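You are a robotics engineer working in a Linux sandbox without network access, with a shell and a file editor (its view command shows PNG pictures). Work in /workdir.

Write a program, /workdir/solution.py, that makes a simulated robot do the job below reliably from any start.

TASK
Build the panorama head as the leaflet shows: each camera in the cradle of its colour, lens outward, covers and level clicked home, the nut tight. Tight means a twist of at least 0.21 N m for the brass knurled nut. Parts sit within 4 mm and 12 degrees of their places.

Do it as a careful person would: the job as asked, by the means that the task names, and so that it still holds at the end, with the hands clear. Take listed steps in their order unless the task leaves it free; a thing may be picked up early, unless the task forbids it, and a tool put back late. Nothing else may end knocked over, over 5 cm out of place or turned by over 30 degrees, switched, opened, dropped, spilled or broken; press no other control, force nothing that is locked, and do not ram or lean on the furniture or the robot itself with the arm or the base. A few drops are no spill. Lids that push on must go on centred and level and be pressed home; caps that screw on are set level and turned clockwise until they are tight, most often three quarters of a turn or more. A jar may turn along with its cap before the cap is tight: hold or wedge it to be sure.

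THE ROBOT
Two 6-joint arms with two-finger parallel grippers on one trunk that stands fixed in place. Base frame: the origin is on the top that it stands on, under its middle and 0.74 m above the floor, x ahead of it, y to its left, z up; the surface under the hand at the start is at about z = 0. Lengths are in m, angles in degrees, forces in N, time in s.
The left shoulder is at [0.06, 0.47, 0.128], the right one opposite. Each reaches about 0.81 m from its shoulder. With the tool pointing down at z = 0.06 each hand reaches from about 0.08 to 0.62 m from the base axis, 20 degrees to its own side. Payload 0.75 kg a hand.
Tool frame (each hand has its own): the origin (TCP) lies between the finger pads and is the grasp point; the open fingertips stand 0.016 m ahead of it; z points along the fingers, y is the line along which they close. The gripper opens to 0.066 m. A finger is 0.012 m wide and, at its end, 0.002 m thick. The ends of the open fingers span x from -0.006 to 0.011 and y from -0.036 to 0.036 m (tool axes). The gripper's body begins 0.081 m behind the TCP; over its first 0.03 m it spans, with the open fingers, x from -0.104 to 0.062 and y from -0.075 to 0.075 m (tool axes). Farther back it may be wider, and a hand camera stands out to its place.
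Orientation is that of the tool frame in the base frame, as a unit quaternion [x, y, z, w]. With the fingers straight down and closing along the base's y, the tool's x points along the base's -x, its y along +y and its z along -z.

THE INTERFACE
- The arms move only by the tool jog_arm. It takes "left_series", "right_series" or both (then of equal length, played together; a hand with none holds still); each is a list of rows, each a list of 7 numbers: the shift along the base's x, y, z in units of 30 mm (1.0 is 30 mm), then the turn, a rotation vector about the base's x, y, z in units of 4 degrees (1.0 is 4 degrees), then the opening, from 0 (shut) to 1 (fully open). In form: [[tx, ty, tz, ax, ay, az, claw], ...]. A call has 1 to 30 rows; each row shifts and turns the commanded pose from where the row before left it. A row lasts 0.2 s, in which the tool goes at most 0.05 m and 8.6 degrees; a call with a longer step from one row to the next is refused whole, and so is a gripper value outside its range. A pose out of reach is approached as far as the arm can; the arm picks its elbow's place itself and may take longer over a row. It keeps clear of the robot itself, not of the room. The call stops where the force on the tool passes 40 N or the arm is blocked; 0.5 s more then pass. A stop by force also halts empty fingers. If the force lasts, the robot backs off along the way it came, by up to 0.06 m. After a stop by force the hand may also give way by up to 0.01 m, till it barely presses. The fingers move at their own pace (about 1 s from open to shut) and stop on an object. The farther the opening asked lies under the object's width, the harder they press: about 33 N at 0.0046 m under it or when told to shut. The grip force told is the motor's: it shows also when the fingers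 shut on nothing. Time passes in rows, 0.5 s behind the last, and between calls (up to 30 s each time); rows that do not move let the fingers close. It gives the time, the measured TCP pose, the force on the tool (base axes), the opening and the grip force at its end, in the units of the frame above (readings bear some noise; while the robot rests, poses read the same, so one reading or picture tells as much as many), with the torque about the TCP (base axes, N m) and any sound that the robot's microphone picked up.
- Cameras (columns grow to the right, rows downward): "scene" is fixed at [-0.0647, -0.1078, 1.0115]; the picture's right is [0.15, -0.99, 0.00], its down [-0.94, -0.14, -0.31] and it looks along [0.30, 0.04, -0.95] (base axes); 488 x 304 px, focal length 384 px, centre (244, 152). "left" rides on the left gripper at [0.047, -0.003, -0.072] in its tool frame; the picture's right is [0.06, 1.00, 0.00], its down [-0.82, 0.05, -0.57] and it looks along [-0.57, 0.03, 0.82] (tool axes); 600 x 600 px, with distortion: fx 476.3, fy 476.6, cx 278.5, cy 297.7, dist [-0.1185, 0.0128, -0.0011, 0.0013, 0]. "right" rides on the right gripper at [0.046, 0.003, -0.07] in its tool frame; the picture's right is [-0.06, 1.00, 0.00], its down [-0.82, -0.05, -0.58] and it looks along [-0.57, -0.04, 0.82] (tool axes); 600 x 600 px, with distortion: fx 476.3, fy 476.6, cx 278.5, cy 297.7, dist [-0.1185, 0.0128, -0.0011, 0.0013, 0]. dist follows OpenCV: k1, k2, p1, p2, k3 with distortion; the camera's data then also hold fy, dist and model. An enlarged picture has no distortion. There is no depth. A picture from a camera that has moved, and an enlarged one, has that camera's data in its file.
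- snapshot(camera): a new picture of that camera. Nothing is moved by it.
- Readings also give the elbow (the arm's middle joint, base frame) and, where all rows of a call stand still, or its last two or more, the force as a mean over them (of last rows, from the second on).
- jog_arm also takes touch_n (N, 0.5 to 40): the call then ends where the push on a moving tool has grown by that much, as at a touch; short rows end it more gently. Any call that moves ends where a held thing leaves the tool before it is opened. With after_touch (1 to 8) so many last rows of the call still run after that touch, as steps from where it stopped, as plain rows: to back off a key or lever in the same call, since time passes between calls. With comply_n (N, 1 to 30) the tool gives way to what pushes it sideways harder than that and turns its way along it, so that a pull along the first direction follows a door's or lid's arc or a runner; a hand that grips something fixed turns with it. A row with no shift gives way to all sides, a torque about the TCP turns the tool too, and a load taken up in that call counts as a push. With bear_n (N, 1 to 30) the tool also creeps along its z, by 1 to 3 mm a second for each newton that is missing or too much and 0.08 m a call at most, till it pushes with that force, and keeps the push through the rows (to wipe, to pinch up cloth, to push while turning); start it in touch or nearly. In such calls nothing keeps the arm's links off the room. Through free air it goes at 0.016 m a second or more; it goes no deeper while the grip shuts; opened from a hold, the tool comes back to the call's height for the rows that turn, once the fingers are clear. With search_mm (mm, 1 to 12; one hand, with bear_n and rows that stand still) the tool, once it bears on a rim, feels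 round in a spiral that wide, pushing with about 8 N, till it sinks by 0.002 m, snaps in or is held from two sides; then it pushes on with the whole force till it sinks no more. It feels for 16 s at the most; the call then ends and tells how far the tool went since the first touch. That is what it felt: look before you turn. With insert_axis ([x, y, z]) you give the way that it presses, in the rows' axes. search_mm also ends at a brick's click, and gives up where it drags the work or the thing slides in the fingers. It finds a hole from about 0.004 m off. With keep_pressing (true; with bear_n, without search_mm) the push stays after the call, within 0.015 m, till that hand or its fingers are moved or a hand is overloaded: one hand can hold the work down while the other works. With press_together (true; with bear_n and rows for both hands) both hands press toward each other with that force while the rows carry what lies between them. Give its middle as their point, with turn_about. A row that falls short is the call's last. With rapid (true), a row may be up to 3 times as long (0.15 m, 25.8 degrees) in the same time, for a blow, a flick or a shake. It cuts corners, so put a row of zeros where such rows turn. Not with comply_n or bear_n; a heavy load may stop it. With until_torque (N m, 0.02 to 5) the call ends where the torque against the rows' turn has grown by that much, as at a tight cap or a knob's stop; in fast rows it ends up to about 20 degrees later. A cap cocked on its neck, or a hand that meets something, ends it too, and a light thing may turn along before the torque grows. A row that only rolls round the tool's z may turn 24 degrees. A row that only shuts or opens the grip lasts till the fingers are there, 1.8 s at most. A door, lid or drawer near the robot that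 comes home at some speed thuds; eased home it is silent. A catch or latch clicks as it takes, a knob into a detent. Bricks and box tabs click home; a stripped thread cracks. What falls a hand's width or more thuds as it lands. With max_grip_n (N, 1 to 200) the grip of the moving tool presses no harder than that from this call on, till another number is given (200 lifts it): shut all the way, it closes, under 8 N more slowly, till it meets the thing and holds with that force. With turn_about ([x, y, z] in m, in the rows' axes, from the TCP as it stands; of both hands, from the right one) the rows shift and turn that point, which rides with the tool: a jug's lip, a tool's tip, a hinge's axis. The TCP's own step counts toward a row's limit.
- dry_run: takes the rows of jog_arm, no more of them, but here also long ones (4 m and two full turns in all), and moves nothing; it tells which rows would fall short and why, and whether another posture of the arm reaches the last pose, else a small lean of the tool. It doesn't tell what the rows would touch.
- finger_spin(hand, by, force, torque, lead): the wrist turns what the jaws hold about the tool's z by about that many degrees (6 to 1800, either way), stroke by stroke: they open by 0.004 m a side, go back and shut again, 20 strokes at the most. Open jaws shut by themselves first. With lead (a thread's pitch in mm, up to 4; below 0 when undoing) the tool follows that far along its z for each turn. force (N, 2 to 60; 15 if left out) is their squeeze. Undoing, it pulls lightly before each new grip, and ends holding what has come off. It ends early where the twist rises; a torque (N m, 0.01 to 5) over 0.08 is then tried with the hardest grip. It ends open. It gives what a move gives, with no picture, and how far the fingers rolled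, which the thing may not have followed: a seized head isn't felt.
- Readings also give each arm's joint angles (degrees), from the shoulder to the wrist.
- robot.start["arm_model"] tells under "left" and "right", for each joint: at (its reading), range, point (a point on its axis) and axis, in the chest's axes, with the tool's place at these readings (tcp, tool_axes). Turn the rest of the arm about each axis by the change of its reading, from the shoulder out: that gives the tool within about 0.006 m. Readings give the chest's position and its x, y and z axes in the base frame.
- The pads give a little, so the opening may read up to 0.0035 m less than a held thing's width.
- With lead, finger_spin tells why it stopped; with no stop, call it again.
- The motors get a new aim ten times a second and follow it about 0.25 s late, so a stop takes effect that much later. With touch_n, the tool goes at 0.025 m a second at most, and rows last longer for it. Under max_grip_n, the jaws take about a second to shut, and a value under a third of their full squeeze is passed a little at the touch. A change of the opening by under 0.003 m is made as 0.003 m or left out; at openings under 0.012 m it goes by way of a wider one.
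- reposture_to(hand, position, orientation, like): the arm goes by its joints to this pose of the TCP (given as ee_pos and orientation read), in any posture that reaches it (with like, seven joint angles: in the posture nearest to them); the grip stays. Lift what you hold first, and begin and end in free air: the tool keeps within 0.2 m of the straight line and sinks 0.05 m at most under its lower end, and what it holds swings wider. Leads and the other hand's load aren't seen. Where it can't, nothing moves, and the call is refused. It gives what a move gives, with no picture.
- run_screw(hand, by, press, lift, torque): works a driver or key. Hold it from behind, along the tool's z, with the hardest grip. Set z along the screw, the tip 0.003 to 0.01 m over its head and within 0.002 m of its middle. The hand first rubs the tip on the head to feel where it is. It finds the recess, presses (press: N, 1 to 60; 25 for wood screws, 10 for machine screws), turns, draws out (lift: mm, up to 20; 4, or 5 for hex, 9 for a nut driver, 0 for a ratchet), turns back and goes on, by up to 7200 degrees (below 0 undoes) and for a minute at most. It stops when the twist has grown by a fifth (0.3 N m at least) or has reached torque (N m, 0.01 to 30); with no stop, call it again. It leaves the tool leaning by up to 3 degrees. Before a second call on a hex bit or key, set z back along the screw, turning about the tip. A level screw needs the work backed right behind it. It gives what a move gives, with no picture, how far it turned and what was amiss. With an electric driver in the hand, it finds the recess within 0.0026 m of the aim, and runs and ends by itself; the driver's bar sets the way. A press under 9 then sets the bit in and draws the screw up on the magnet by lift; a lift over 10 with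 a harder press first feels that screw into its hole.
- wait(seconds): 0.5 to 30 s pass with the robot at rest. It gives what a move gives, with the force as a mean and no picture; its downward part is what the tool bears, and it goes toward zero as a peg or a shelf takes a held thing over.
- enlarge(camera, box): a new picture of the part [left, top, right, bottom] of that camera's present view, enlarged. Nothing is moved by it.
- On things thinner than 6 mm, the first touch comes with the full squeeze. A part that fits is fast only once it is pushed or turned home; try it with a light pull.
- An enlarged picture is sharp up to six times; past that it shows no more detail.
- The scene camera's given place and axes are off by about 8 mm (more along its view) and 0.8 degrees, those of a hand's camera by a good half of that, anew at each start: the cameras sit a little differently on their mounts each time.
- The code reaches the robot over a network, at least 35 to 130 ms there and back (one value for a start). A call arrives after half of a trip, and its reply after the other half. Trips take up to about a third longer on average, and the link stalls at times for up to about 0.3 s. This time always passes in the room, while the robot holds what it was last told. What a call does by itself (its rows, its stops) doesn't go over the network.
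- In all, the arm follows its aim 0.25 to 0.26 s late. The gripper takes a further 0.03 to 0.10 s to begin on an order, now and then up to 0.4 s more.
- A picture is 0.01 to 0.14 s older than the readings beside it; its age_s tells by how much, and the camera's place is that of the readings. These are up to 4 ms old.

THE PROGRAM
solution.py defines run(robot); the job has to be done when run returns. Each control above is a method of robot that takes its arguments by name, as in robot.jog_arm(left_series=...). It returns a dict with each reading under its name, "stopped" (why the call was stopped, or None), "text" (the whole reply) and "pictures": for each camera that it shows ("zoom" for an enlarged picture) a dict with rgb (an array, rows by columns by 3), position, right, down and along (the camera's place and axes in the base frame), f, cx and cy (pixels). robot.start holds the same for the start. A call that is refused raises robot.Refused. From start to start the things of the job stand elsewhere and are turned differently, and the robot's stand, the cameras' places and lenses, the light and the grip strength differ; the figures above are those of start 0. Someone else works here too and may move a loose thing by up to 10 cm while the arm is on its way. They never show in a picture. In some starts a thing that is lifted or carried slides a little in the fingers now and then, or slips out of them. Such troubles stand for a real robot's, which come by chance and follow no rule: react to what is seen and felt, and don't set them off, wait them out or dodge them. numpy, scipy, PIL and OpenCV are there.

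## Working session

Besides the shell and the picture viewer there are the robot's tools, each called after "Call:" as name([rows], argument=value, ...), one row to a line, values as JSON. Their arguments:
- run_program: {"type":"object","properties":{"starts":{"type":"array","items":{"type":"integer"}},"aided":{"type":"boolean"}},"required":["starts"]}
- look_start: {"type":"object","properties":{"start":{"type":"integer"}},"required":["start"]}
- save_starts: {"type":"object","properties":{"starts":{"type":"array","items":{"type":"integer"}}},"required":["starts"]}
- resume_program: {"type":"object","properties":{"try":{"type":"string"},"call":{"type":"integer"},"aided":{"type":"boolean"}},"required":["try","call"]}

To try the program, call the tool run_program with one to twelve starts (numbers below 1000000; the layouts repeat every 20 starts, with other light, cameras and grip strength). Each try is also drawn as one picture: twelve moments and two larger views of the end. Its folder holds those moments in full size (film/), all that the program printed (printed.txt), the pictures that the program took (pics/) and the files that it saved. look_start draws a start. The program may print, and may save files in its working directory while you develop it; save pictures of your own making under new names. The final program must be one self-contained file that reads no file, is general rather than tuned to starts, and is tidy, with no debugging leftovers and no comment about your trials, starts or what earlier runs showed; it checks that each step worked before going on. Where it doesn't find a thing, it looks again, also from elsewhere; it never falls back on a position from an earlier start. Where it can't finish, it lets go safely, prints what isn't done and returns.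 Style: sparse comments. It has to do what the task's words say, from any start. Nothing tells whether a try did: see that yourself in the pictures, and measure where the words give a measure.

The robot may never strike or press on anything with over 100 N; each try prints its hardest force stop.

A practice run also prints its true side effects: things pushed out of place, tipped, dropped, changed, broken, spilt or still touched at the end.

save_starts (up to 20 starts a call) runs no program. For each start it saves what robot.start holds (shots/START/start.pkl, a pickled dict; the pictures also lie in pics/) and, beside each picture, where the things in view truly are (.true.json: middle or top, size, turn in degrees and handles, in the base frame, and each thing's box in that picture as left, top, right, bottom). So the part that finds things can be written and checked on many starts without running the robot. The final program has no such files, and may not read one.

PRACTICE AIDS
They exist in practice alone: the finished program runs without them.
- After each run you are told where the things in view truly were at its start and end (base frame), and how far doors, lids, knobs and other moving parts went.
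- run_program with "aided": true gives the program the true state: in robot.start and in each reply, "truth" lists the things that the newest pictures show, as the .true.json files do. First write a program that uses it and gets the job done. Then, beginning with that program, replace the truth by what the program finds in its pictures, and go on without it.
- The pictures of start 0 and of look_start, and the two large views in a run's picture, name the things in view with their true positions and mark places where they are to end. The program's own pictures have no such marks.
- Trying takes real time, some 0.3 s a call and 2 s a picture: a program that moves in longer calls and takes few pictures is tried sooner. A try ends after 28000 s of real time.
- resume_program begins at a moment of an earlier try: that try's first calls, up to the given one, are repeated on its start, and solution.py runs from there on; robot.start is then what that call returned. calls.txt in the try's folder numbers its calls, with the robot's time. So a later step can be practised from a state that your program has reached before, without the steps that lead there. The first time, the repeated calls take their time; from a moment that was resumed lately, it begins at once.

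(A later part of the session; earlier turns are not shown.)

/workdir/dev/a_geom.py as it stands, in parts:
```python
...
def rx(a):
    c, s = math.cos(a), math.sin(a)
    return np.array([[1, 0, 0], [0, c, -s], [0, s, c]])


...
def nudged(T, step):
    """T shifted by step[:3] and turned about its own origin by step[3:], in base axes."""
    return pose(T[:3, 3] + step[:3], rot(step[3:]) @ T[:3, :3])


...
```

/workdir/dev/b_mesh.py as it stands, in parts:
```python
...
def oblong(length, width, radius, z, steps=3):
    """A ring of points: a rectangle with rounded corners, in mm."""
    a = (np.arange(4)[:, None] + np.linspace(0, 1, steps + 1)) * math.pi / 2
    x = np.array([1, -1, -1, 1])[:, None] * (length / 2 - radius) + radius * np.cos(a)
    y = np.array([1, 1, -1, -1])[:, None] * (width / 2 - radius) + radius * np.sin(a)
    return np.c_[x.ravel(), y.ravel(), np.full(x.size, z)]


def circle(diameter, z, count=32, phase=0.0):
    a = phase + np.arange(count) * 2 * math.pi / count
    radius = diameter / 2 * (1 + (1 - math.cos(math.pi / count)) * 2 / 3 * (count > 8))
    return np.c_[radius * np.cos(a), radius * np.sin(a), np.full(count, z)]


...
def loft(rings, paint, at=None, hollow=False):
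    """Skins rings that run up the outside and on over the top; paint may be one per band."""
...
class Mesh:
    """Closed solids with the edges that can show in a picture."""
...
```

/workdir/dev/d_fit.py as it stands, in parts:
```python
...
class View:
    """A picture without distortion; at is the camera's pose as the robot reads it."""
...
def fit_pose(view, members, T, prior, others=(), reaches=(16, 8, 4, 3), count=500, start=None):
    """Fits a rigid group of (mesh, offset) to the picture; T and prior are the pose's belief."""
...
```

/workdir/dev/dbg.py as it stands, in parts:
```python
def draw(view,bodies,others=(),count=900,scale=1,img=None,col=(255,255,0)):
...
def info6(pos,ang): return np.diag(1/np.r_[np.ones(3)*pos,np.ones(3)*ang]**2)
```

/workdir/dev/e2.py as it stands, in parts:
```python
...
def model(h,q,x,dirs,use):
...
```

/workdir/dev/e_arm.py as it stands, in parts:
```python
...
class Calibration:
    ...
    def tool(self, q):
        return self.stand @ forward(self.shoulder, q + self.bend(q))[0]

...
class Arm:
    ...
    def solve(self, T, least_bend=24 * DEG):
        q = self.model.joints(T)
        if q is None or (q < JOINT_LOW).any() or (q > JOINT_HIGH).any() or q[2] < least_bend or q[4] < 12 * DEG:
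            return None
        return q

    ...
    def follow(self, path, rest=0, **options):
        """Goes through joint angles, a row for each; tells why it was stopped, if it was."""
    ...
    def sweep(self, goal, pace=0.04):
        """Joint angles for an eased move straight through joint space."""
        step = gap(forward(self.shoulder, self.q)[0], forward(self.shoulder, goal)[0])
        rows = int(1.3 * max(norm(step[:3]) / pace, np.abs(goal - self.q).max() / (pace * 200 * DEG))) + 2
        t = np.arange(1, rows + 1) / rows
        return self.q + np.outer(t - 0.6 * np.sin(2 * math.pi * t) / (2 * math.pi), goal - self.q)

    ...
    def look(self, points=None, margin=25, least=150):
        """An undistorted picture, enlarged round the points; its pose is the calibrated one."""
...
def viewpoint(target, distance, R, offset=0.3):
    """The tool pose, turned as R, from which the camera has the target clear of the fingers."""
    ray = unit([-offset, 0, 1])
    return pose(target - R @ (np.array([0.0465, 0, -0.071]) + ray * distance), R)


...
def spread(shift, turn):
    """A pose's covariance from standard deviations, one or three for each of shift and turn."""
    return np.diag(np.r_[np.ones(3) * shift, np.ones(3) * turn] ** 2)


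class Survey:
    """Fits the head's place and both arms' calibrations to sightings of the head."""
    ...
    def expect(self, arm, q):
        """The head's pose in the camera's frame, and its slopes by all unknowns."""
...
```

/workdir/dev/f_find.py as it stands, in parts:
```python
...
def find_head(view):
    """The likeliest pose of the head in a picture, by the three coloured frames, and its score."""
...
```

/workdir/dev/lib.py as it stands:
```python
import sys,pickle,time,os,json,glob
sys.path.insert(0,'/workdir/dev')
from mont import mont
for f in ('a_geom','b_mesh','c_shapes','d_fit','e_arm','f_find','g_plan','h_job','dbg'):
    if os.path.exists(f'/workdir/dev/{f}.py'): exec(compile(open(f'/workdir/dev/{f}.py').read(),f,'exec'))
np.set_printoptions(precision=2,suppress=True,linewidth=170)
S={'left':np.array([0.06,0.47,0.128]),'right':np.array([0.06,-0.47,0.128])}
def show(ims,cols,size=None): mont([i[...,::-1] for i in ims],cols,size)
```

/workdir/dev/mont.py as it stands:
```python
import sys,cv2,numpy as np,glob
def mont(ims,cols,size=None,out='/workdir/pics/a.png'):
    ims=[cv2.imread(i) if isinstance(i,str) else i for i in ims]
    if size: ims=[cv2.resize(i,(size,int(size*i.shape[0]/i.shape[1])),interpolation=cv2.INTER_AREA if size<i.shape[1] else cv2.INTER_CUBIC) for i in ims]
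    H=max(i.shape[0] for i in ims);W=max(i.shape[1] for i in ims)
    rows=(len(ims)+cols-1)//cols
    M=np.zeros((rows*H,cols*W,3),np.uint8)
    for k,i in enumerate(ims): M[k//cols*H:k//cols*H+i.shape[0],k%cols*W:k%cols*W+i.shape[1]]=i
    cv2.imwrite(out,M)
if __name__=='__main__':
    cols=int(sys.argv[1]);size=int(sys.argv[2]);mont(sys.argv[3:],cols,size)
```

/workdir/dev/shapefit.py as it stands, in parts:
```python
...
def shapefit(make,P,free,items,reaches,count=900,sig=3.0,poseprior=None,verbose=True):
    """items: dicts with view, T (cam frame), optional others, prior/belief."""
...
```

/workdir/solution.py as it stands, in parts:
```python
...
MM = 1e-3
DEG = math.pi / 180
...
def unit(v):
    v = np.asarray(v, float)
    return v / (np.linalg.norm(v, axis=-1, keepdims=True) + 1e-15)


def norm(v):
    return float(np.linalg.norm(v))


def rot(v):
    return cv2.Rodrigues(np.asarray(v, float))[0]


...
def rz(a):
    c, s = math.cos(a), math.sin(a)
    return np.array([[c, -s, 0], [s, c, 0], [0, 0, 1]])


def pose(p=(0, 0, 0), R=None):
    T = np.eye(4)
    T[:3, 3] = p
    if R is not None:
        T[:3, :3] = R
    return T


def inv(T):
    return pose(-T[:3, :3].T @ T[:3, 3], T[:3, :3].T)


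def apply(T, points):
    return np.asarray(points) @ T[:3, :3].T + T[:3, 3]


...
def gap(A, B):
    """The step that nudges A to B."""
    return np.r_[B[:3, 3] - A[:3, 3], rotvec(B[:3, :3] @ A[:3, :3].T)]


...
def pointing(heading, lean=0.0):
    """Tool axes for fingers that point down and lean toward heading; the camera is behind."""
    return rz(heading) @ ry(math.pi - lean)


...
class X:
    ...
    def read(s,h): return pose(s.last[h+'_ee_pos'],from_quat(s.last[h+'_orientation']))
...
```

View /workdir/start0/pics/000_scene.png

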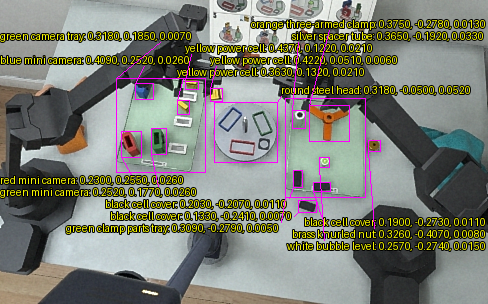

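```bash
cd /workdir/dev; cat > build.sh <<'E'
#!/bin/sh
# build.sh [extra files]: concatenates the modules (+ experiment) into solution.py
cd /workdir/dev; cat [a-k]_*.py "$@" > ../solution.py; python -c "import ast;ast.parse(open('/workdir/solution.py').read())" && wc -l ../solution.py
E
cat > x_common.py <<'E'


import pickle, time
LOG = []
def keep(view, **k):
    LOG.append(dict(rgb=np.clip(view.rgb, 0, 255).astype(np.uint8), f=view.f, c=view.c, at=view.at, q=getattr(view, 'q', None), tool=getattr(view, 'tool', None), **k))
def dump(**k):
    pickle.dump(dict(log=LOG, **k), open('log.pkl', 'wb'))
CORNERS = np.array([[x, y, z] for x in (-0.104, 0.07) for y in (-0.075, 0.075) for z in (-0.07, -0.15)] + [[0, 0.036, 0.016], [0, -0.036, 0.016]])
def roomy(T, low):
    P = apply(T, CORNERS)
    return P[:, 2].min() > low and (P[:, 0] < 0.47 + 0.7 * P[:, 2]).all() and np.hypot(P[:, 0], P[:, 1]).min() > 0.13
def travel(arm, q, low=0.12):
    path = arm.sweep(q)
    if min(apply(arm.model.tool(p), CORNERS)[:, 2].min() for p in path) < low - 0.01:
        for h in (0.04, 0.08, 0.12):
            mid = (arm.q + q) / 2; mid[1] -= h / 0.45
            t = np.linspace(0, 1, len(path) + 1)[1:]
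            path2 = path + np.outer(np.sin(t * math.pi), [0, -h / 0.45, 0, 0, 0, 0])
            if min(apply(arm.model.tool(p), CORNERS)[:, 2].min() for p in path2) > low - 0.01: break
        path = path2
    s = arm.follow(path)
    if s: print('STOP', s)
def park(arm):
    travel(arm, arm.solve(pose([0.3, 0.38 * arm.side, 0.2], pointing(0, 0.2))))
def stances(arm, target, distances, leans, low, offset=0.3):
    out = []
    for heading in np.arange(0, 360, 30) * DEG:
        for lean in leans:
            for way in (np.arange(0, 360, 45) * DEG if lean else [0]):
                R = rot(lean * DEG * np.array([math.sin(way), -math.cos(way), 0])) @ pointing(heading)
                for d in distances:
                    T = viewpoint(target, d, R, offset); q = arm.solve(T, 30 * DEG)
                    if q is not None and roomy(T, low) and abs(q[5]) < 160 * DEG and abs(q[3]) < 100 * DEG: out.append((q, T))
    return out
def calibrate(robot, arms, n=8):
    pic = robot.start['pictures']['scene']
    view = View(robot.enlarge(camera='scene', box=[0, 0, 488, 304])['pictures']['zoom'])
    head, score = find_head(view); print('scene head', head[:3, 3], score)
    for a in arms:
        v = a.look(); h2, s2 = find_head(v); print(a.name, h2[:3, 3], s2)
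    sv = Survey(arms, head)
    W = np.linalg.inv(spread(0.5 * MM, 0.15 * DEG))
    park(arms[1])
    for arm in arms:
        done = 0
        for k in range(n + 3):
            C = stances(arm, sv.head[:3, 3] + [0, 0, 0.02], (0.24, 0.3), (0, 15, 30), 0.14)
            def worth(c):
                J = sv.expect(arm, c[0])[1]
                return np.linalg.slogdet(np.eye(6) + W @ J @ sv.covariance @ J.T)[1] - 0.3 * np.abs(c[0] - arm.q).max()
            if done == 0: C = [c for c in C if c[1][2, 2] < -0.95 and c[1][2, 3] > 0.2] or C
            q, T = max(C, key=worth)
            travel(arm, q, 0.14)
            v = arm.look(); T0, J = sv.expect(arm, v.q)
            start = T0
            if done < 2:
                h2, s2 = find_head(v); start = inv(v.at) @ h2
            f = fit_pose(v, [(HEAD, np.eye(4))], start, np.linalg.inv(spread(.02, 5 * DEG)), reaches=(30, 16, 8, 4, 3), count=700)
            g = gap(T0, f.T)
            print(arm.name, k, len(C), 'dq', np.round((arm.q - q) / DEG, 2), 'found %.2f' % f.found, np.round(g[:3] / MM, 1), np.round(g[3:] / DEG, 2))
            keep(v, what='head', arm=arm.name, fit=f.T, found=f.found)
            if f.found > 0.7: sv.add(arm, v.q, f); done += 1
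            if done >= n: break
        park(arm)
    return sv
def truth_in(sv, truth):
    t = [t for t in truth if t['name'] == 'round steel head'][0]
    return sv.head @ inv(pose([t['centre'][0], t['centre'][1], 0], rz(t['yaw'] * DEG)))
E
cat > t2.py <<'E'


def run(robot):
    arms = [Arm(robot, 'left'), Arm(robot, 'right')]
    truth = robot.start['truth']
    sv = calibrate(robot, arms)
    G = truth_in(sv, truth); print('gauge', gap(np.eye(4), G))
    seen = set()
    for arm in arms:
        for t in truth:
            c = np.array(t['centre']); key = (t['name'].split()[-1], t.get('tilt', 0) > 30)
            if key in seen or 'head' in key[0] or (c[1] > 0) != (arm.side > 0) or key[0] not in ('camera', 'cell', 'tube', 'clamp', 'cover', 'nut', 'level', 'tray'): continue
            seen.add(key); c = apply(G, c); r = max(t['size']) * 0.62
            tray = key[0] == 'tray'
            C = stances(arm, c, (0.33,) if tray else (0.15, 0.19, 0.23) if r < 0.05 else (0.2, 0.24), (0, 20, 40, 55), 0.125 if abs(c[1] - sv.head[1, 3]) < 0.2 else 0.09, 0.35)
            ways = np.array([unit((T @ arm.model.mount)[:3, 3] - c) for q, T in C]); chosen = [int(ways[:, 2].argmax())]
            dist = np.array([norm((T @ arm.model.mount)[:3, 3] - c) for q, T in C])
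            for k in range(3 if tray or key[1] else 6):
                chosen.append(int((np.min([np.linalg.norm(ways - ways[j], axis=1) for j in chosen], 0) - dist * 1.5).argmax()))
            for j in sorted(chosen, key=lambda j: C[j][0][5]):
                travel(arm, C[j][0], 0.125)
                v = arm.look(c + r * np.vstack([np.eye(3), -np.eye(3)]), margin=15, least=100)
                keep(v, what=t['name'], arm=arm.name, truth=t)
        park(arm)
    dump(G=G, head=sv.head, truth=truth, values=[a.model.values for a in arms], mounts=[a.model.mount for a in arms])
E
sh build.sh x_common.py t2.py
```

```text
829 ../solution.py
```

Call:
run_program(starts=[0,14], aided=true)

```text
start 0: the program ran to its end; ended at 379 s after 167 calls; force stops 0; side effects: none; picture: runs/009_start0/film.png
truly, at the start (base frame, m): round steel head middle [0.318, -0.05, 0.052], turned -90.0 degrees; red mini camera middle [0.23, 0.255, 0.026], turned -147.0 degrees; yellow power cell middle [0.363, 0.132, 0.021], turned 60.0 degrees; green mini camera middle [0.252, 0.177, 0.026], turned 15.0 degrees; yellow power cell middle [0.422, 0.051, 0.006], turned 16.0 degrees; blue mini camera middle [0.409, 0.252, 0.026], turned -6.0 degrees; yellow power cell middle [0.437, 0.122, 0.021], turned -90.0 degrees; silver spacer tube middle [0.365, -0.192, 0.033], turned -92.0 degrees; orange three-armed clamp middle [0.375, -0.278, 0.013], turned -88.0 degrees; black cell cover middle [0.203, -0.207, 0.011], turned 4.0 degrees; black cell cover middle [0.133, -0.241, 0.007], turned -102.0 degrees; black cell cover middle [0.19, -0.273, 0.011], turned 100.0 degrees; brass knurled nut middle [0.326, -0.407, 0.008], turned -33.0 degrees; white bubble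 level middle [0.257, -0.274, 0.015], turned -142.0 degrees; green clamp parts tray middle [0.309, -0.279, 0.005], turned -88.0 degrees; green camera tray middle [0.318, 0.185, 0.007], turned -90.0 degrees
truly, at the end (base frame, m): round steel head middle [0.318, -0.05, 0.052], turned -90.0 degrees; red mini camera middle [0.23, 0.255, 0.026], turned -147.0 degrees; yellow power cell middle [0.363, 0.132, 0.021], turned 60.0 degrees; green mini camera middle [0.252, 0.177, 0.026], turned 15.0 degrees; yellow power cell middle [0.422, 0.051, 0.006], turned 16.0 degrees; blue mini camera middle [0.409, 0.252, 0.026], turned -6.0 degrees; yellow power cell middle [0.437, 0.122, 0.021], turned -90.0 degrees; silver spacer tube middle [0.365, -0.192, 0.033], turned -92.0 degrees; orange three-armed clamp middle [0.375, -0.278, 0.013], turned -88.0 degrees; black cell cover middle [0.203, -0.207, 0.011], turned 4.0 degrees; black cell cover middle [0.133, -0.241, 0.007], turned -102.0 degrees; black cell cover middle [0.19, -0.273, 0.011], turned 100.0 degrees; brass knurled nut middle [0.326, -0.407, 0.008], turned -33.0 degrees; white bubble level middle [0.257, -0.274, 0.015], turned -142.0 degrees; towel middle [0.301, 0.465, 0.029], its own corners [[0.396, 0.422, 0.005], [0.363, 0.515, 0.001], [0.217, 0.473, 0.001], [0.258, 0.409, 0.001]], 29% lying open; green clamp parts tray middle [0.309, -0.279, 0.005], turned -88.0 degrees
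scene head [ 0.3175 -0.055   0.    ] 0.5529256463050842
left [ 0.3175 -0.06    0.    ] 0.9701241254806519
right [ 0.305 -0.06   0.   ] 0.6504079699516296
left 0 19 dq [-0.33  0.77  0.8   0.86 -0.24 -0.33] found 0.99 [ 3.6 -5.1 -6.1] [ 2.35  2.08 -4.45]
left 1 81 dq [-0.02  3.   -3.47 -0.46  3.03 -1.69] found 0.91 [0.  3.7 3.5] [ 0.96 -0.99 -1.4 ]
left 2 76 dq [ 0.02  1.76 -0.35 -0.08  0.8   0.74] found 0.90 [ 2.9  3.5 -0.2] [-0.32  0.66  0.18]
left 3 77 dq [-1.4   0.   -0.8   3.34  0.94 -3.45] found 0.85 [ 0.2 -0.  -0.5] [ 0.17  0.13 -0.11]
left 4 77 dq [-0.22  0.61  0.03  0.52  0.26 -0.  ] found 0.96 [-0.2 -0.1  0.2] [-0.12  0.02  0.05]
left 5 77 dq [-0.34  4.27 -7.4   0.85  4.46 -3.  ] found 0.98 [-0.3 -0.2 -0.5] [0.24 0.11 0.17]
left 6 78 dq [ 0.1   1.96  0.21 -0.31 -0.09  0.08] found 0.98 [ 0.3 -0.1  0.1] [0.3  0.22 0.02]
left 7 78 dq [ 0.28 -0.64  2.15 -1.34 -0.73  0.77] found 0.95 [-0.1  0.1  0.5] [-0.15 -0.16 -0.08]
right 0 48 dq [-0.74  1.01  0.13  1.43  0.59 -0.27] found 0.89 [17.3 -7.1  2.4] [ 0.41  4.84 -3.69]
right 1 158 dq [ 0.38  0.97 -1.08 -0.42  1.8   0.12] found 0.86 [10.5 16.  12.2] [-0.93  0.61  0.74]
right 2 158 dq [ 0.29  0.1   1.14 -0.9  -0.6   0.11] found 0.81 [-4.7  2.7  1.7] [ 0.53  0.13 -0.18]
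right 3 157 dq [ 0.13  4.88 -7.5  -1.59  5.24 -2.68] found 0.96 [ 1.  -1.4  1.2] [ 0.02  0.25 -0.14]
right 4 157 dq [ 0.34  1.27 -0.1  -0.51  0.21  0.45] found 0.92 [ 0.4 -0.1 -0.1] [ 0.05 -0.08  0.09]
right 5 156 dq [ 0.15  0.4  -0.02 -0.52  0.11  1.07] found 0.89 [0.2 0.3 0.5] [-0.09 -0.04 -0.11]
right 6 156 dq [ 0.31  2.01 -1.46 -1.2   1.09 -0.94] found 0.82 [ 0.6  0.  -0. ] [ 0.13  0.13 -0.01]
right 7 156 dq [ 0.24  1.81 -1.38 -0.25  1.05  1.02] found 0.94 [-0.2  0.1 -0. ] [ 0.04 -0.28 -0.01]
gauge [ 0.00133142 -0.00024131  0.          0.          0.          0.00843415]

start 14: the program ran to its end; ended at 342 s after 152 calls; force stops 0; side effects: none; picture: runs/009_start14/film.png
truly, at the start (base frame, m): round steel head middle [0.368, -0.05, 0.052], turned -90.0 degrees; red mini camera middle [0.251, 0.258, 0.026], turned -124.0 degrees; yellow power cell middle [0.273, 0.175, 0.021], turned -154.0 degrees; green mini camera middle [0.371, 0.212, 0.026], turned 74.0 degrees; yellow power cell middle [0.387, 0.292, 0.021], turned 10.0 degrees; blue mini camera middle [0.462, 0.205, 0.026], turned 80.0 degrees; yellow power cell middle [0.329, 0.155, 0.021], turned 14.0 degrees; silver spacer tube middle [0.276, -0.225, 0.033], turned -62.0 degrees; orange three-armed clamp middle [0.434, -0.285, 0.013], turned -90.0 degrees; black cell cover middle [0.347, -0.278, 0.011], turned -64.0 degrees; black cell cover middle [0.259, -0.29, 0.011], turned 58.0 degrees; black cell cover middle [0.137, -0.285, 0.007], turned 149.0 degrees; brass knurled nut middle [0.338, -0.351, 0.012], turned -90.0 degrees; white bubble level middle [0.429, -0.428, 0.011], turned -180.0 degrees; green camera tray middle [0.358, 0.2, 0.007], turned -89.0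 degrees; green clamp parts tray middle [0.368, -0.285, 0.005], turned -90.0 degrees
truly, at the end (base frame, m): round steel head middle [0.368, -0.05, 0.052], turned -90.0 degrees; red mini camera middle [0.251, 0.258, 0.026], turned -124.0 degrees; yellow power cell middle [0.273, 0.175, 0.021], turned -154.0 degrees; green mini camera middle [0.371, 0.212, 0.026], turned 74.0 degrees; yellow power cell middle [0.387, 0.292, 0.021], turned 10.0 degrees; blue mini camera middle [0.462, 0.205, 0.026], turned 80.0 degrees; yellow power cell middle [0.329, 0.155, 0.021], turned 14.0 degrees; silver spacer tube middle [0.276, -0.225, 0.033], turned -62.0 degrees; orange three-armed clamp middle [0.434, -0.285, 0.013], turned -90.0 degrees; black cell cover middle [0.347, -0.278, 0.011], turned -64.0 degrees; black cell cover middle [0.259, -0.29, 0.011], turned 58.0 degrees; black cell cover middle [0.137, -0.285, 0.007], turned 149.0 degrees; brass knurled nut middle [0.338, -0.351, 0.012], turned -90.0 degrees; white bubble level middle [0.429, -0.428, 0.011], turned -180.0 degrees; towel middle [0.351, 0.465, 0.029], its own corners [[0.446, 0.422, 0.005], [0.413, 0.515, 0.001], [0.267, 0.473, 0.001], [0.308, 0.409, 0.001]], 29% lying open; green clamp parts tray middle [0.368, -0.285, 0.005], turned -90.0 degrees
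scene head [ 0.37   -0.0325  0.    ] 0.760032057762146
left [ 0.3775 -0.0425  0.    ] 0.9258146286010742
right [ 0.37 -0.07  0.  ] 0.6294412016868591
left 0 19 dq [ 0.25 -0.05  1.55 -0.72 -0.86  0.3 ] found 0.88 [-11.9  21.6   5.1] [-2.89  0.53  3.43]
left 1 54 dq [ 0.12  3.21 -5.26  0.16  5.67 -1.37] found 0.89 [-5.9 -4.5 -3.9] [ 1.61 -0.78 -0.43]
left 2 55 dq [-0.31 -0.28  1.19  0.47 -0.52  1.39] found 0.95 [1.7 1.5 0.5] [0.29 0.04 0.17]
left 3 54 dq [-0.64  1.42 -3.85  0.64  5.97 -1.08] found 0.86 [-0.2  1.   0.2] [ 0.06  0.05 -0.15]
left 4 54 dq [-0.59  0.01 -0.07  2.15  0.34 -2.54] found 0.89 [0.3 0.6 0.5] [-0.16  0.03 -0.05]
left 5 55 dq [-0.04  0.08 -0.21 -0.16  0.38 -0.57] found 0.87 [-0.2  0.1  0.1] [0.01 0.02 0.01]
left 6 55 dq [-0.75  1.96 -2.7   1.82  1.91 -0.55] found 0.93 [0.3 0.2 0.2] [-0.27 -0.26 -0.01]
left 7 56 dq [-0.37  1.55 -1.05  0.68  0.74 -0.81] found 0.98 [0.  0.1 0.1] [0.23 0.25 0.08]
right 0 52 dq [-0.46  0.81  0.9   1.01 -0.44 -0.29] found 0.94 [-27.1  -1.1   6.1] [ 2.94  0.52 -3.34]
right 1 144 dq [ 0.33  1.37 -1.58 -0.33  2.48 -0.24] found 0.93 [-11.6   0.3  -0.4] [-0.97 -0.21 -0.32]
right 2 144 dq [-0.   -0.15  1.8   0.47 -0.93  0.2 ] found 0.94 [-2.9 -2.  -1.7] [-0.05  0.01 -0.05]
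right 3 142 dq [-1.12  0.93 -3.46  2.69  2.48 -4.37] found 0.94 [-0.2 -1.7 -0.1] [ 0.32  0.2  -0.13]
right 4 141 dq [-0.1  -0.16 -0.16  0.22  0.5   0.69] found 0.92 [ 0.1  0.6 -0.1] [-0.22 -0.07  0.09]
right 5 141 dq [-0.67  0.94 -1.41  2.06  1.49 -2.3 ] found 0.98 [ 0.1 -0.4  0.3] [ 0.25 -0.13 -0.05]
right 6 141 dq [ 0.36  1.66 -2.01 -0.74  1.26  1.72] found 0.92 [ 0.2 -0.1 -0.1] [-0.04 -0.02 -0.02]
right 7 142 dq [-0.08  2.26 -3.64 -0.56  2.01 -1.34] found 0.97 [-0.5 -0.3  0.3] [-0.17 -0.15 -0.14]
gauge [ 0.00082982 -0.00123231  0.          0.          0.          0.0033411 ]
```

```bash
cd /workdir
cat > dev/v1.py <<'E'
from lib import *
D=pickle.load(open(sys.argv[1]+'/log.pkl','rb'));L=[l for l in D['log'] if any(k in l['what'] for k in sys.argv[2].split(','))]
show([l['rgb'] for l in L],int(sys.argv[3]),int(sys.argv[4]));print([(l['what'][-6:],int(l['f'])) for l in L])
E
python dev/v1.py runs/009_start0 camera 4 400
```

```text
[('camera', 1641), ('camera', 1524), ('camera', 1821), ('camera', 1492), ('camera', 1499), ('camera', 1499), ('camera', 1495), ('a tray', 492), ('a tray', 524), ('a tray', 507), ('a tray', 541)]
```

View /workdir/pics/a.png

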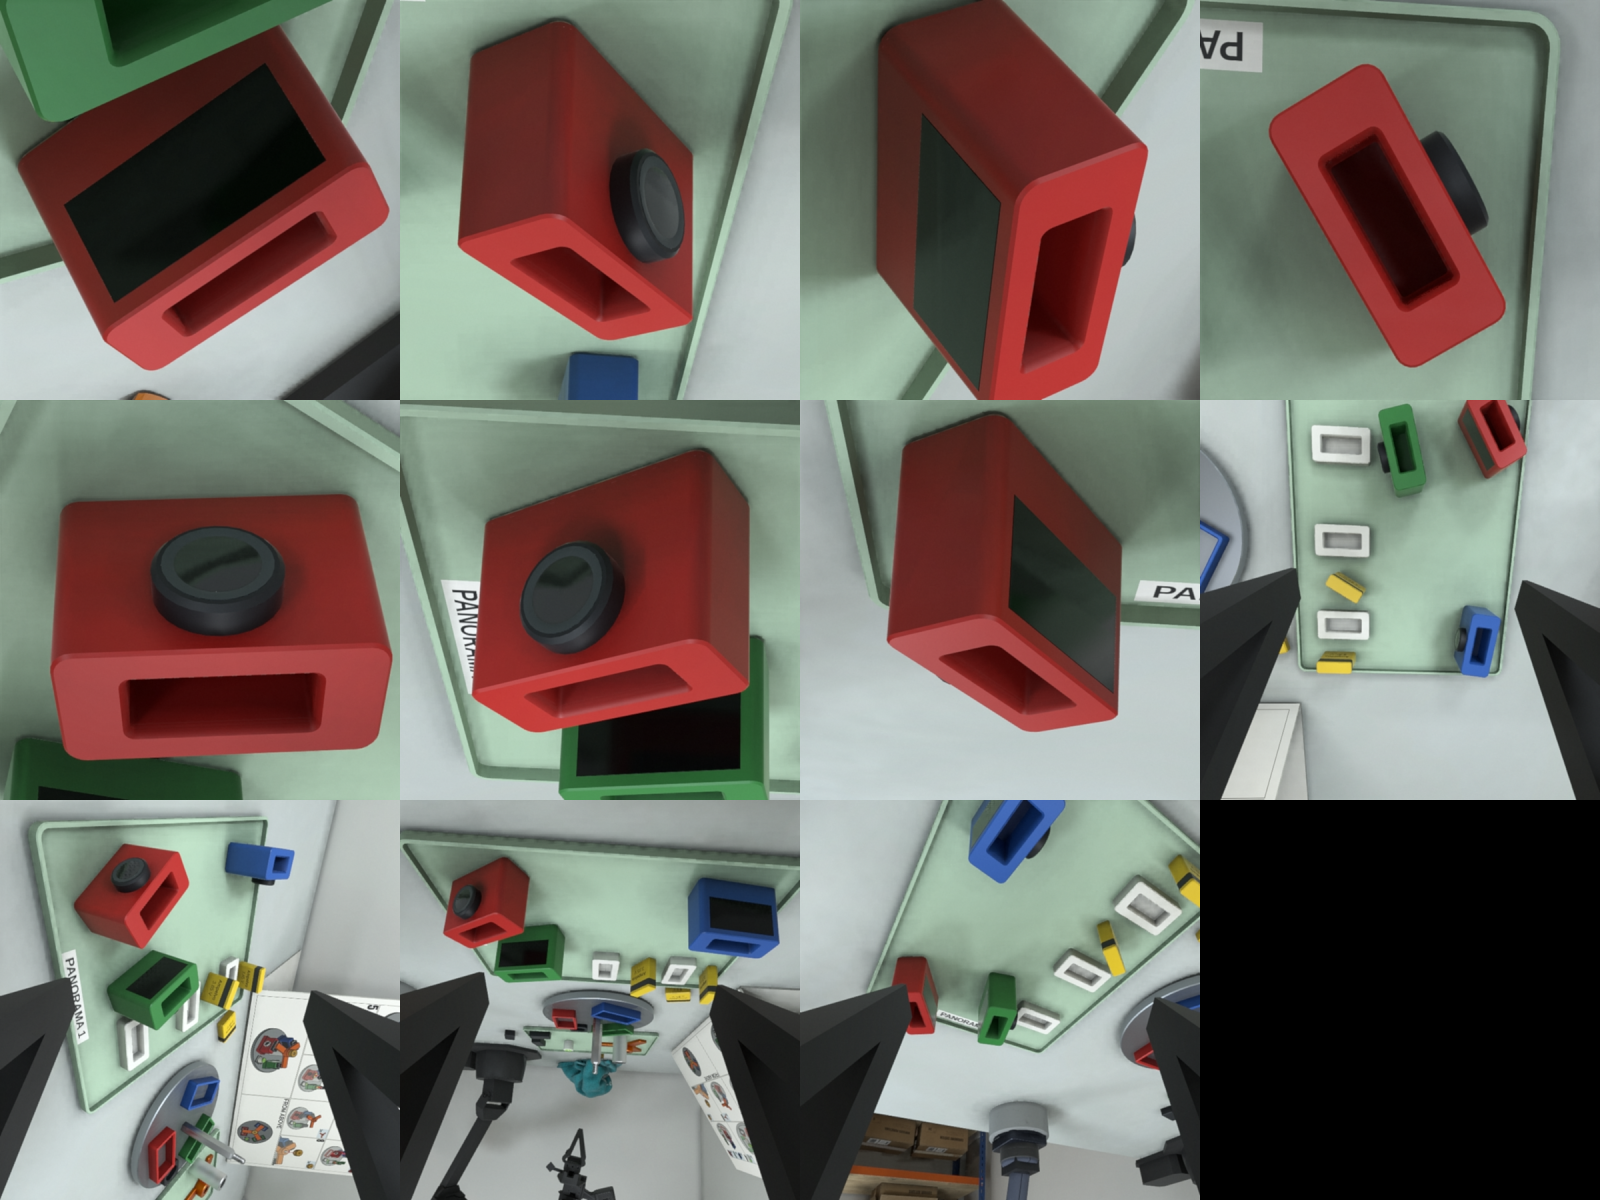

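```bash
cd /workdir; python dev/v1.py runs/009_start0 cell,tube,"armed",nut,level 8 240
```

```text
[('r cell', 2334), ('r cell', 2452), ('r cell', 2351), ('r cell', 2257), ('r cell', 2432), ('r cell', 2351), ('r cell', 2300), ('r cell', 2121), ('r cell', 2652), ('r cell', 2512), ('r cell', 2523), ('r tube', 1539), ('r tube', 1540), ('r tube', 1615), ('r tube', 1547), ('r tube', 1599), ('r tube', 1551), ('r tube', 1618), (' clamp', 871), (' clamp', 887), (' clamp', 854), (' clamp', 846), (' clamp', 881), (' clamp', 869), (' clamp', 862), (' cover', 2176), (' cover', 2012), (' cover', 2338), (' cover', 2356), (' cover', 2027), (' cover', 2054), (' cover', 2024), ('ed nut', 2598), ('ed nut', 2733), ('ed nut', 2605), ('ed nut', 2645), ('ed nut', 2751), ('ed nut', 2700), ('ed nut', 2792), (' level', 2792), (' level', 2787), (' level', 2795), (' level', 2784), (' level', 2792), (' level', 2784), (' level', 2795)]
```

View /workdir/pics/a.png

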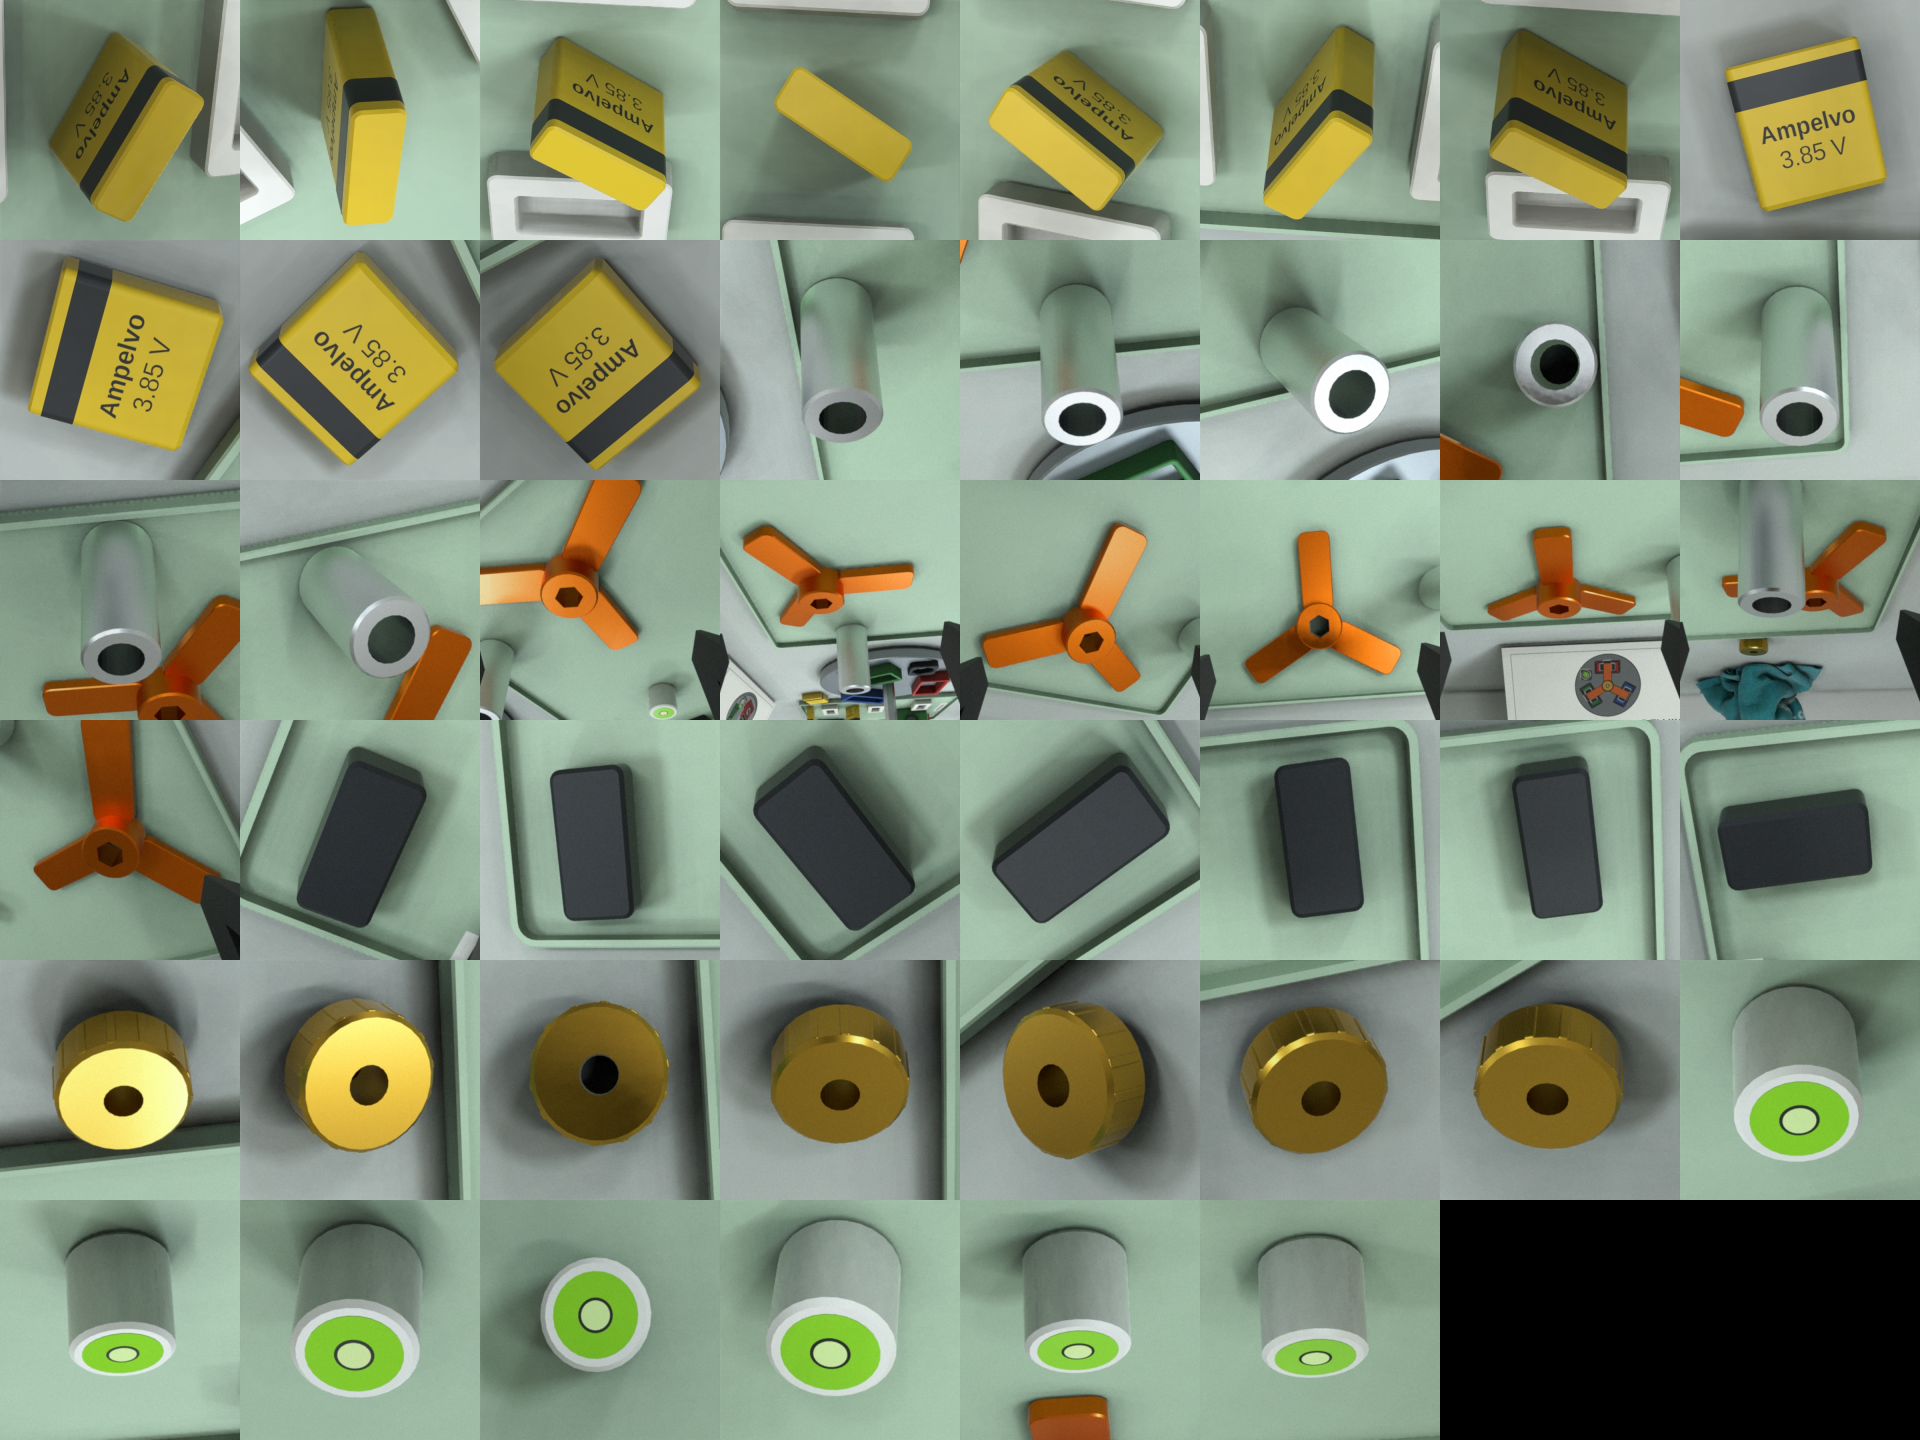

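```bash
cd /workdir; cat > dev/p1.py <<'E'
from lib import *
from shapefit import shapefit
def mkview(l):
    v=View.__new__(View);v.rgb=l['rgb'].astype(np.float32);v.f=l['f'];v.c=l['c'];v.size=np.array(v.rgb.shape[1::-1]);v.at=l['at'];v.light=float(np.percentile(v.rgb[::6,::6].mean(2),80));v.tool=l.get('tool');v.q=l.get('q');return v
def N(p): return type('P',(),p)
def cam(p):
    p=N(p);L,W=p.L,p.W
    front=pose([0,-W/2*MM,p.lz*MM],rx(90*DEG));back=pose([0,W/2*MM,p.sz*MM],rx(-90*DEG))
    return Mesh(loft([oblong(L-2*p.cb,W-2*p.cb,p.r-p.cb,0),oblong(L,W,p.r,p.cb),oblong(L,W,p.r,p.H-p.c),oblong(L-2*p.c,W-2*p.c,p.r-p.c,p.H),oblong(p.l+2*p.ci,p.w+2*p.ci,p.ri+p.ci,p.H),oblong(p.l,p.w,p.ri,p.H-p.cz),oblong(p.l,p.w,p.ri,p.H-p.d)],'red'),
      loft([circle(p.ld,0,24),circle(p.ld,p.lh-p.lc,24),circle(p.ld-2*p.lc,p.lh,24)],'black',front),
      loft([oblong(p.sl,p.sh,0.1,0,1),oblong(p.sl,p.sh,0.1,0.15,1)],'black',back))
def cell(p):
    p=N(p);L,W=p.L,p.W
    return Mesh(loft([oblong(L-2*p.cb,W-2*p.cb,p.r-p.cb,0),oblong(L,W,p.r,p.cb),oblong(L,W,p.r,p.s0),oblong(L,W,p.r,p.s1),oblong(L,W,p.r,p.H-p.c),oblong(L-2*p.c,W-2*p.c,p.r-p.c,p.H)],['yellow','yellow','black','yellow','yellow','yellow']))
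def cover(p):
    p=N(p);L,W=p.L,p.W
    return Mesh(loft([oblong(L,W,p.r,0),oblong(L,W,p.r,p.H-p.c),oblong(L-2*p.c,W-2*p.c,p.r-p.c,p.H)],'black'))
def tube(p):
    p=N(p)
    return Mesh(loft([circle(p.D-2*p.c,0),circle(p.D,p.c),circle(p.D,p.H-p.c),circle(p.D-2*p.c,p.H),circle(p.d,p.H),circle(p.d,0)],'steel',None,True))
def nut(p):
    p=N(p)
    return Mesh(loft([circle(p.D-2*p.cb,0),circle(p.D,p.cb),circle(p.D,p.H-p.c),circle(p.D-2*p.c,p.H),circle(p.d,p.H),circle(p.d,0)],'brass',None,True))
def level(p):
    p=N(p)
    return Mesh(loft([circle(p.D-2*p.cb,0),circle(p.D,p.cb),circle(p.D,p.H-p.c),circle(p.D-2*p.c,p.H),circle(p.d,p.H)],['white']*4+['lime']))
def clamp(p):
    p=N(p)
    def hexr(af,z):
        a=np.arange(24)*15*DEG;r=af/2/np.cos((a-p.ph*DEG)%(60*DEG)-30*DEG);return np.c_[r*np.cos(a),r*np.sin(a),np.full(24,z)]
    s=[loft([circle(p.D,0,24),circle(p.D,p.H-p.c,24),circle(p.D-2*p.c,p.H,24),hexr(p.af,p.H),hexr(p.af,0)],'orange',None,True)]
    for k in range(3):
        l=p.R-9;at=pose(R=rz(k*120*DEG+p.a0*DEG))@pose([(9+l/2)*MM,0,0])
        s.append(loft([oblong(l,p.w,p.r,0),oblong(l,p.w,p.r,p.t-p.ca),oblong(l-2*p.ca,p.w-2*p.ca,p.r-p.ca,p.t)],'orange',at))
    return Mesh(*s)
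SH=dict(camera=(cam,dict(L=58,W=26,H=44,r=3.5,c=.7,cb=.7,l=33,w=12,ri=1.2,ci=1.2,cz=1.2,d=24,lz=26,ld=22,lh=6,lc=1.2,sz=24,sl=44,sh=28),'L W H r c cb l w ci lz ld lh lc sz sl sh'),
 cell=(cell,dict(L=32,W=11,H=34,r=1.8,c=.7,cb=.7,s0=24,s1=31),'L W H r c cb s0 s1'),
 cover=(cover,dict(L=42,W=21,H=13,r=3,c=1),'L W H r c'),
 tube=(tube,dict(D=27.5,H=58,d=16,c=1),'D H d c'),
 nut=(nut,dict(D=30,H=16,d=8.4,c=1.2,cb=1.2),'D H d c cb'),
 level=(level,dict(D=22,H=22,d=17,c=.8,cb=.8),'D H d c cb'),
 clamp=(clamp,dict(D=26,H=18,c=.8,af=13.6,ph=0,R=66,w=18,r=4,t=4,ca=.7,a0=90),'D H c af R w r t'))
if __name__=='__main__':
  ims=[]
  for key in sys.argv[1:]:
    make,P,free=SH[key];groups=[]
    for run in ('009_start0','009_start14'):
        D=pickle.load(open(f'runs/{run}/log.pkl','rb'));L=[l for l in D['log'] if l['what'].split()[-1]==key and l['truth'].get('tilt',0)<3]
        if not L: continue
        t=L[0]['truth'];m=make(P);best=None
        for turn in ((0,180) if key=='camera' else (0,180,30,-30) if key=='clamp' else (0,)):
            T=D['G']@pose([*t['centre'][:2],t['foot_top_z'][0]],rz((t['yaw']+turn)*DEG));T=T@pose([-m.centre[0],-m.centre[1],0])
            its=[]
            for l in L:
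                v=mkview(l);f=fit_pose(v,[(m,np.eye(4))],inv(v.at)@T,info6(.003,1.5*DEG),reaches=(60,40,24,12,8));its.append(dict(view=v,T=f.T,found=f.found,k=v.f/900))
            sc=np.mean([i['found'] for i in its])
            if best is None or sc>best[0]: best=(sc,its,T,turn)
        print(key,run,'turn',best[3],'found',np.round([i['found'] for i in best[1]],2));groups.append([best[1],best[2]])
    for rep in range(3):
        for g in groups:
            gs=np.array([gap(g[1],i['view'].at@i['T']) for i in g[0]]);st=np.median(gs,0);st[3:5]=0;g[1]=nudged(g[1],st)
            if rep==2: print('   scatter',gs.std(0)/[MM,MM,MM,DEG,DEG,DEG],'z',g[1][2,3]/MM)
            for i in g[0]: i['belief']=inv(i['view'].at)@g[1];i['prior']=info6(.0006,.3*DEG)
        items=[i for g in groups for i in g[0]];P=shapefit(make,P,free.split(),items,(8,5,3) if rep==0 else (3,2),verbose=False) if rep!=1 else P
    print('   found',np.round([i['found'] for i in items],2))
    m=make(P);ims+=[draw(i['view'],[(m,i['T'])],count=200) for i in items[1:4]]
  show(ims,3 if len(ims)<7 else 6,600 if len(ims)<7 else 320)
E
python dev/p1.py camera cell cover tube nut level clamp
```

```text
camera 009_start0 turn 0 found [0.46 0.8  0.64 0.96 0.78 0.71 0.65]
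camera 009_start14 turn 0 found [0.66 0.72 0.97 0.66 0.79 0.47 0.63]

L=58.05(0.07) W=26.02(0.04) H=44.22(0.19) r=3.97(0.07) c=0.63(0.08) cb=1.50(0.21) l=33.39(0.13) w=12.36(0.11) ci=1.16(0.06) lz=29.15(0.20) ld=22.85(0.08) lh=6.00(0.05) lc=1.05(0.10) sz=25.71(1.16) sl=45.96(0.09) sh=28.87(2.30)
   scatter [0.29 0.3  0.4  0.09 0.1  0.07] z 1.5392955331965108
   scatter [0.36 0.24 0.44 0.09 0.11 0.08] z 1.2701045739812733

L=58.03(0.07) W=26.01(0.04) H=44.17(0.18) r=3.96(0.07) c=0.65(0.07) cb=1.44(0.21) l=33.39(0.13) w=12.39(0.10) ci=1.16(0.06) lz=29.09(0.19) ld=22.83(0.08) lh=6.00(0.05) lc=1.05(0.09) sz=25.66(1.16) sl=45.94(0.09) sh=28.84(2.31)
   found [0.73 0.96 0.83 1.   0.97 0.87 0.84 0.85 0.87 0.99 0.8  0.93 0.6  0.76]
cell 009_start0 turn 0 found [0.83 0.76 0.99 1.   0.98 0.99 0.99]
cell 009_start14 turn 0 found [0.94 0.82 0.87 1.   0.99 0.88 0.97]

L=32.02(0.04) W=11.05(0.02) H=33.66(0.19) r=1.99(0.04) c=0.53(0.10) cb=0.74(0.20) s0=23.64(0.18) s1=30.70(0.18)
   scatter [0.16 0.33 0.14 0.05 0.12 0.04] z 2.111730642577414
   scatter [0.32 0.35 0.19 0.13 0.16 0.05] z 1.9886087141889885

L=32.02(0.04) W=11.05(0.02) H=33.73(0.17) r=2.00(0.04) c=0.51(0.09) cb=0.83(0.19) s0=23.72(0.17) s1=30.78(0.17)
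   found [0.83 0.78 0.99 1.   0.98 0.99 1.   0.93 0.81 0.88 1.   0.99 0.87 0.97]
cover 009_start0 turn 0 found [0.7  0.93 0.77 0.98 0.89 1.   1.  ]
cover 009_start14 turn 0 found [0.91 0.99 0.95 1.   1.   0.99 0.95]

L=42.03(0.05) W=20.99(0.03) H=13.21(0.12) r=2.96(0.05) c=1.32(0.13)
   scatter [0.21 0.16 0.1  0.05 0.02 0.02] z 1.5434367985937558
   scatter [0.36 0.34 0.38 0.11 0.12 0.07] z 1.436868056618662

L=42.02(0.04) W=20.99(0.03) H=13.20(0.11) r=2.96(0.05) c=1.31(0.12)
   found [0.7  0.94 0.77 0.98 0.87 1.   1.   0.92 0.99 0.96 1.   1.   0.99 0.96]
tube 009_start0 turn 0 found [0.96 0.92 0.94 0.84 0.96 0.93 0.95]
tube 009_start14 turn 0 found [0.91 0.91 0.93 0.95 0.83 0.95 0.95]

D=27.84(0.04) H=57.32(0.17) d=16.15(0.06) c=0.97(0.08)
   scatter [0.6  0.44 0.16 0.07 0.12 0.  ] z 2.88227095000837
   scatter [0.43 0.32 0.18 0.06 0.11 0.  ] z 2.925773700531653

D=27.88(0.04) H=57.43(0.16) d=16.21(0.05) c=0.97(0.07)
   found [0.95 0.9  0.89 0.48 0.95 0.91 0.94 0.93 0.9  0.91 0.95 0.78 0.88 0.96]
nut 009_start0 turn 0 found [0.64 0.61 0.9  0.68 0.62 0.66 0.7 ]
nut 009_start14 turn 0 found [0.64 0.48 0.77 0.68 0.52 0.46 0.74]

D=30.16(0.04) H=20.80(0.24) d=8.60(0.05) c=1.15(0.05) cb=9.87(0.25)
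   scatter [0.37 0.4  0.43 0.08 0.05 0.  ] z -7.5084266674295685
   scatter [0.15 0.27 0.54 0.06 0.02 0.02] z -3.0805588681513534

D=30.03(0.04) H=21.23(0.24) d=8.59(0.04) c=1.12(0.05) cb=10.25(0.25)
   found [0.89 0.87 0.9  0.91 0.93 0.83 0.88 0.95 0.89 0.73 0.96 0.85 0.83 0.94]
level 009_start0 turn 0 found [0.93 0.99 0.94 1.   0.98 0.96 0.96]

D=22.04(0.03) H=22.44(0.16) d=16.85(0.03) c=1.13(0.03) cb=1.62(0.18)
   scatter [0.33 0.51 0.43 0.08 0.12 0.01] z 1.1464346831128736

D=22.02(0.03) H=22.16(0.12) d=16.83(0.03) c=1.14(0.03) cb=1.35(0.14)
   found [0.93 0.98 0.92 1.   0.98 0.97 0.94]
clamp 009_start0 turn 180 found [0.28 0.26 0.41 0.36 0.29 0.35 0.32]
clamp 009_start14 turn 180 found [0.37 0.38 0.43 0.33 0.34 0.4  0.39]

D=29.84(0.10) H=17.64(0.16) c=0.10(0.21) af=13.79(0.27) R=62.79(0.08) w=21.77(0.05) r=4.89(0.14) t=5.73(0.07)
   scatter [0.48 0.14 0.81 0.16 0.14 0.29] z 2.330107961752259
   scatter [0.47 0.46 0.55 0.05 0.08 0.05] z 3.1252022233942967

D=29.88(0.23) H=17.58(0.09) c=0.02(0.12) af=13.75(0.24) R=62.79(0.07) w=21.80(0.05) r=4.80(0.13) t=5.72(0.06)
   found [0.71 0.85 0.8  0.8  0.8  0.65 0.61 0.81 0.84 0.73 0.72 0.76 0.86 0.84]
```

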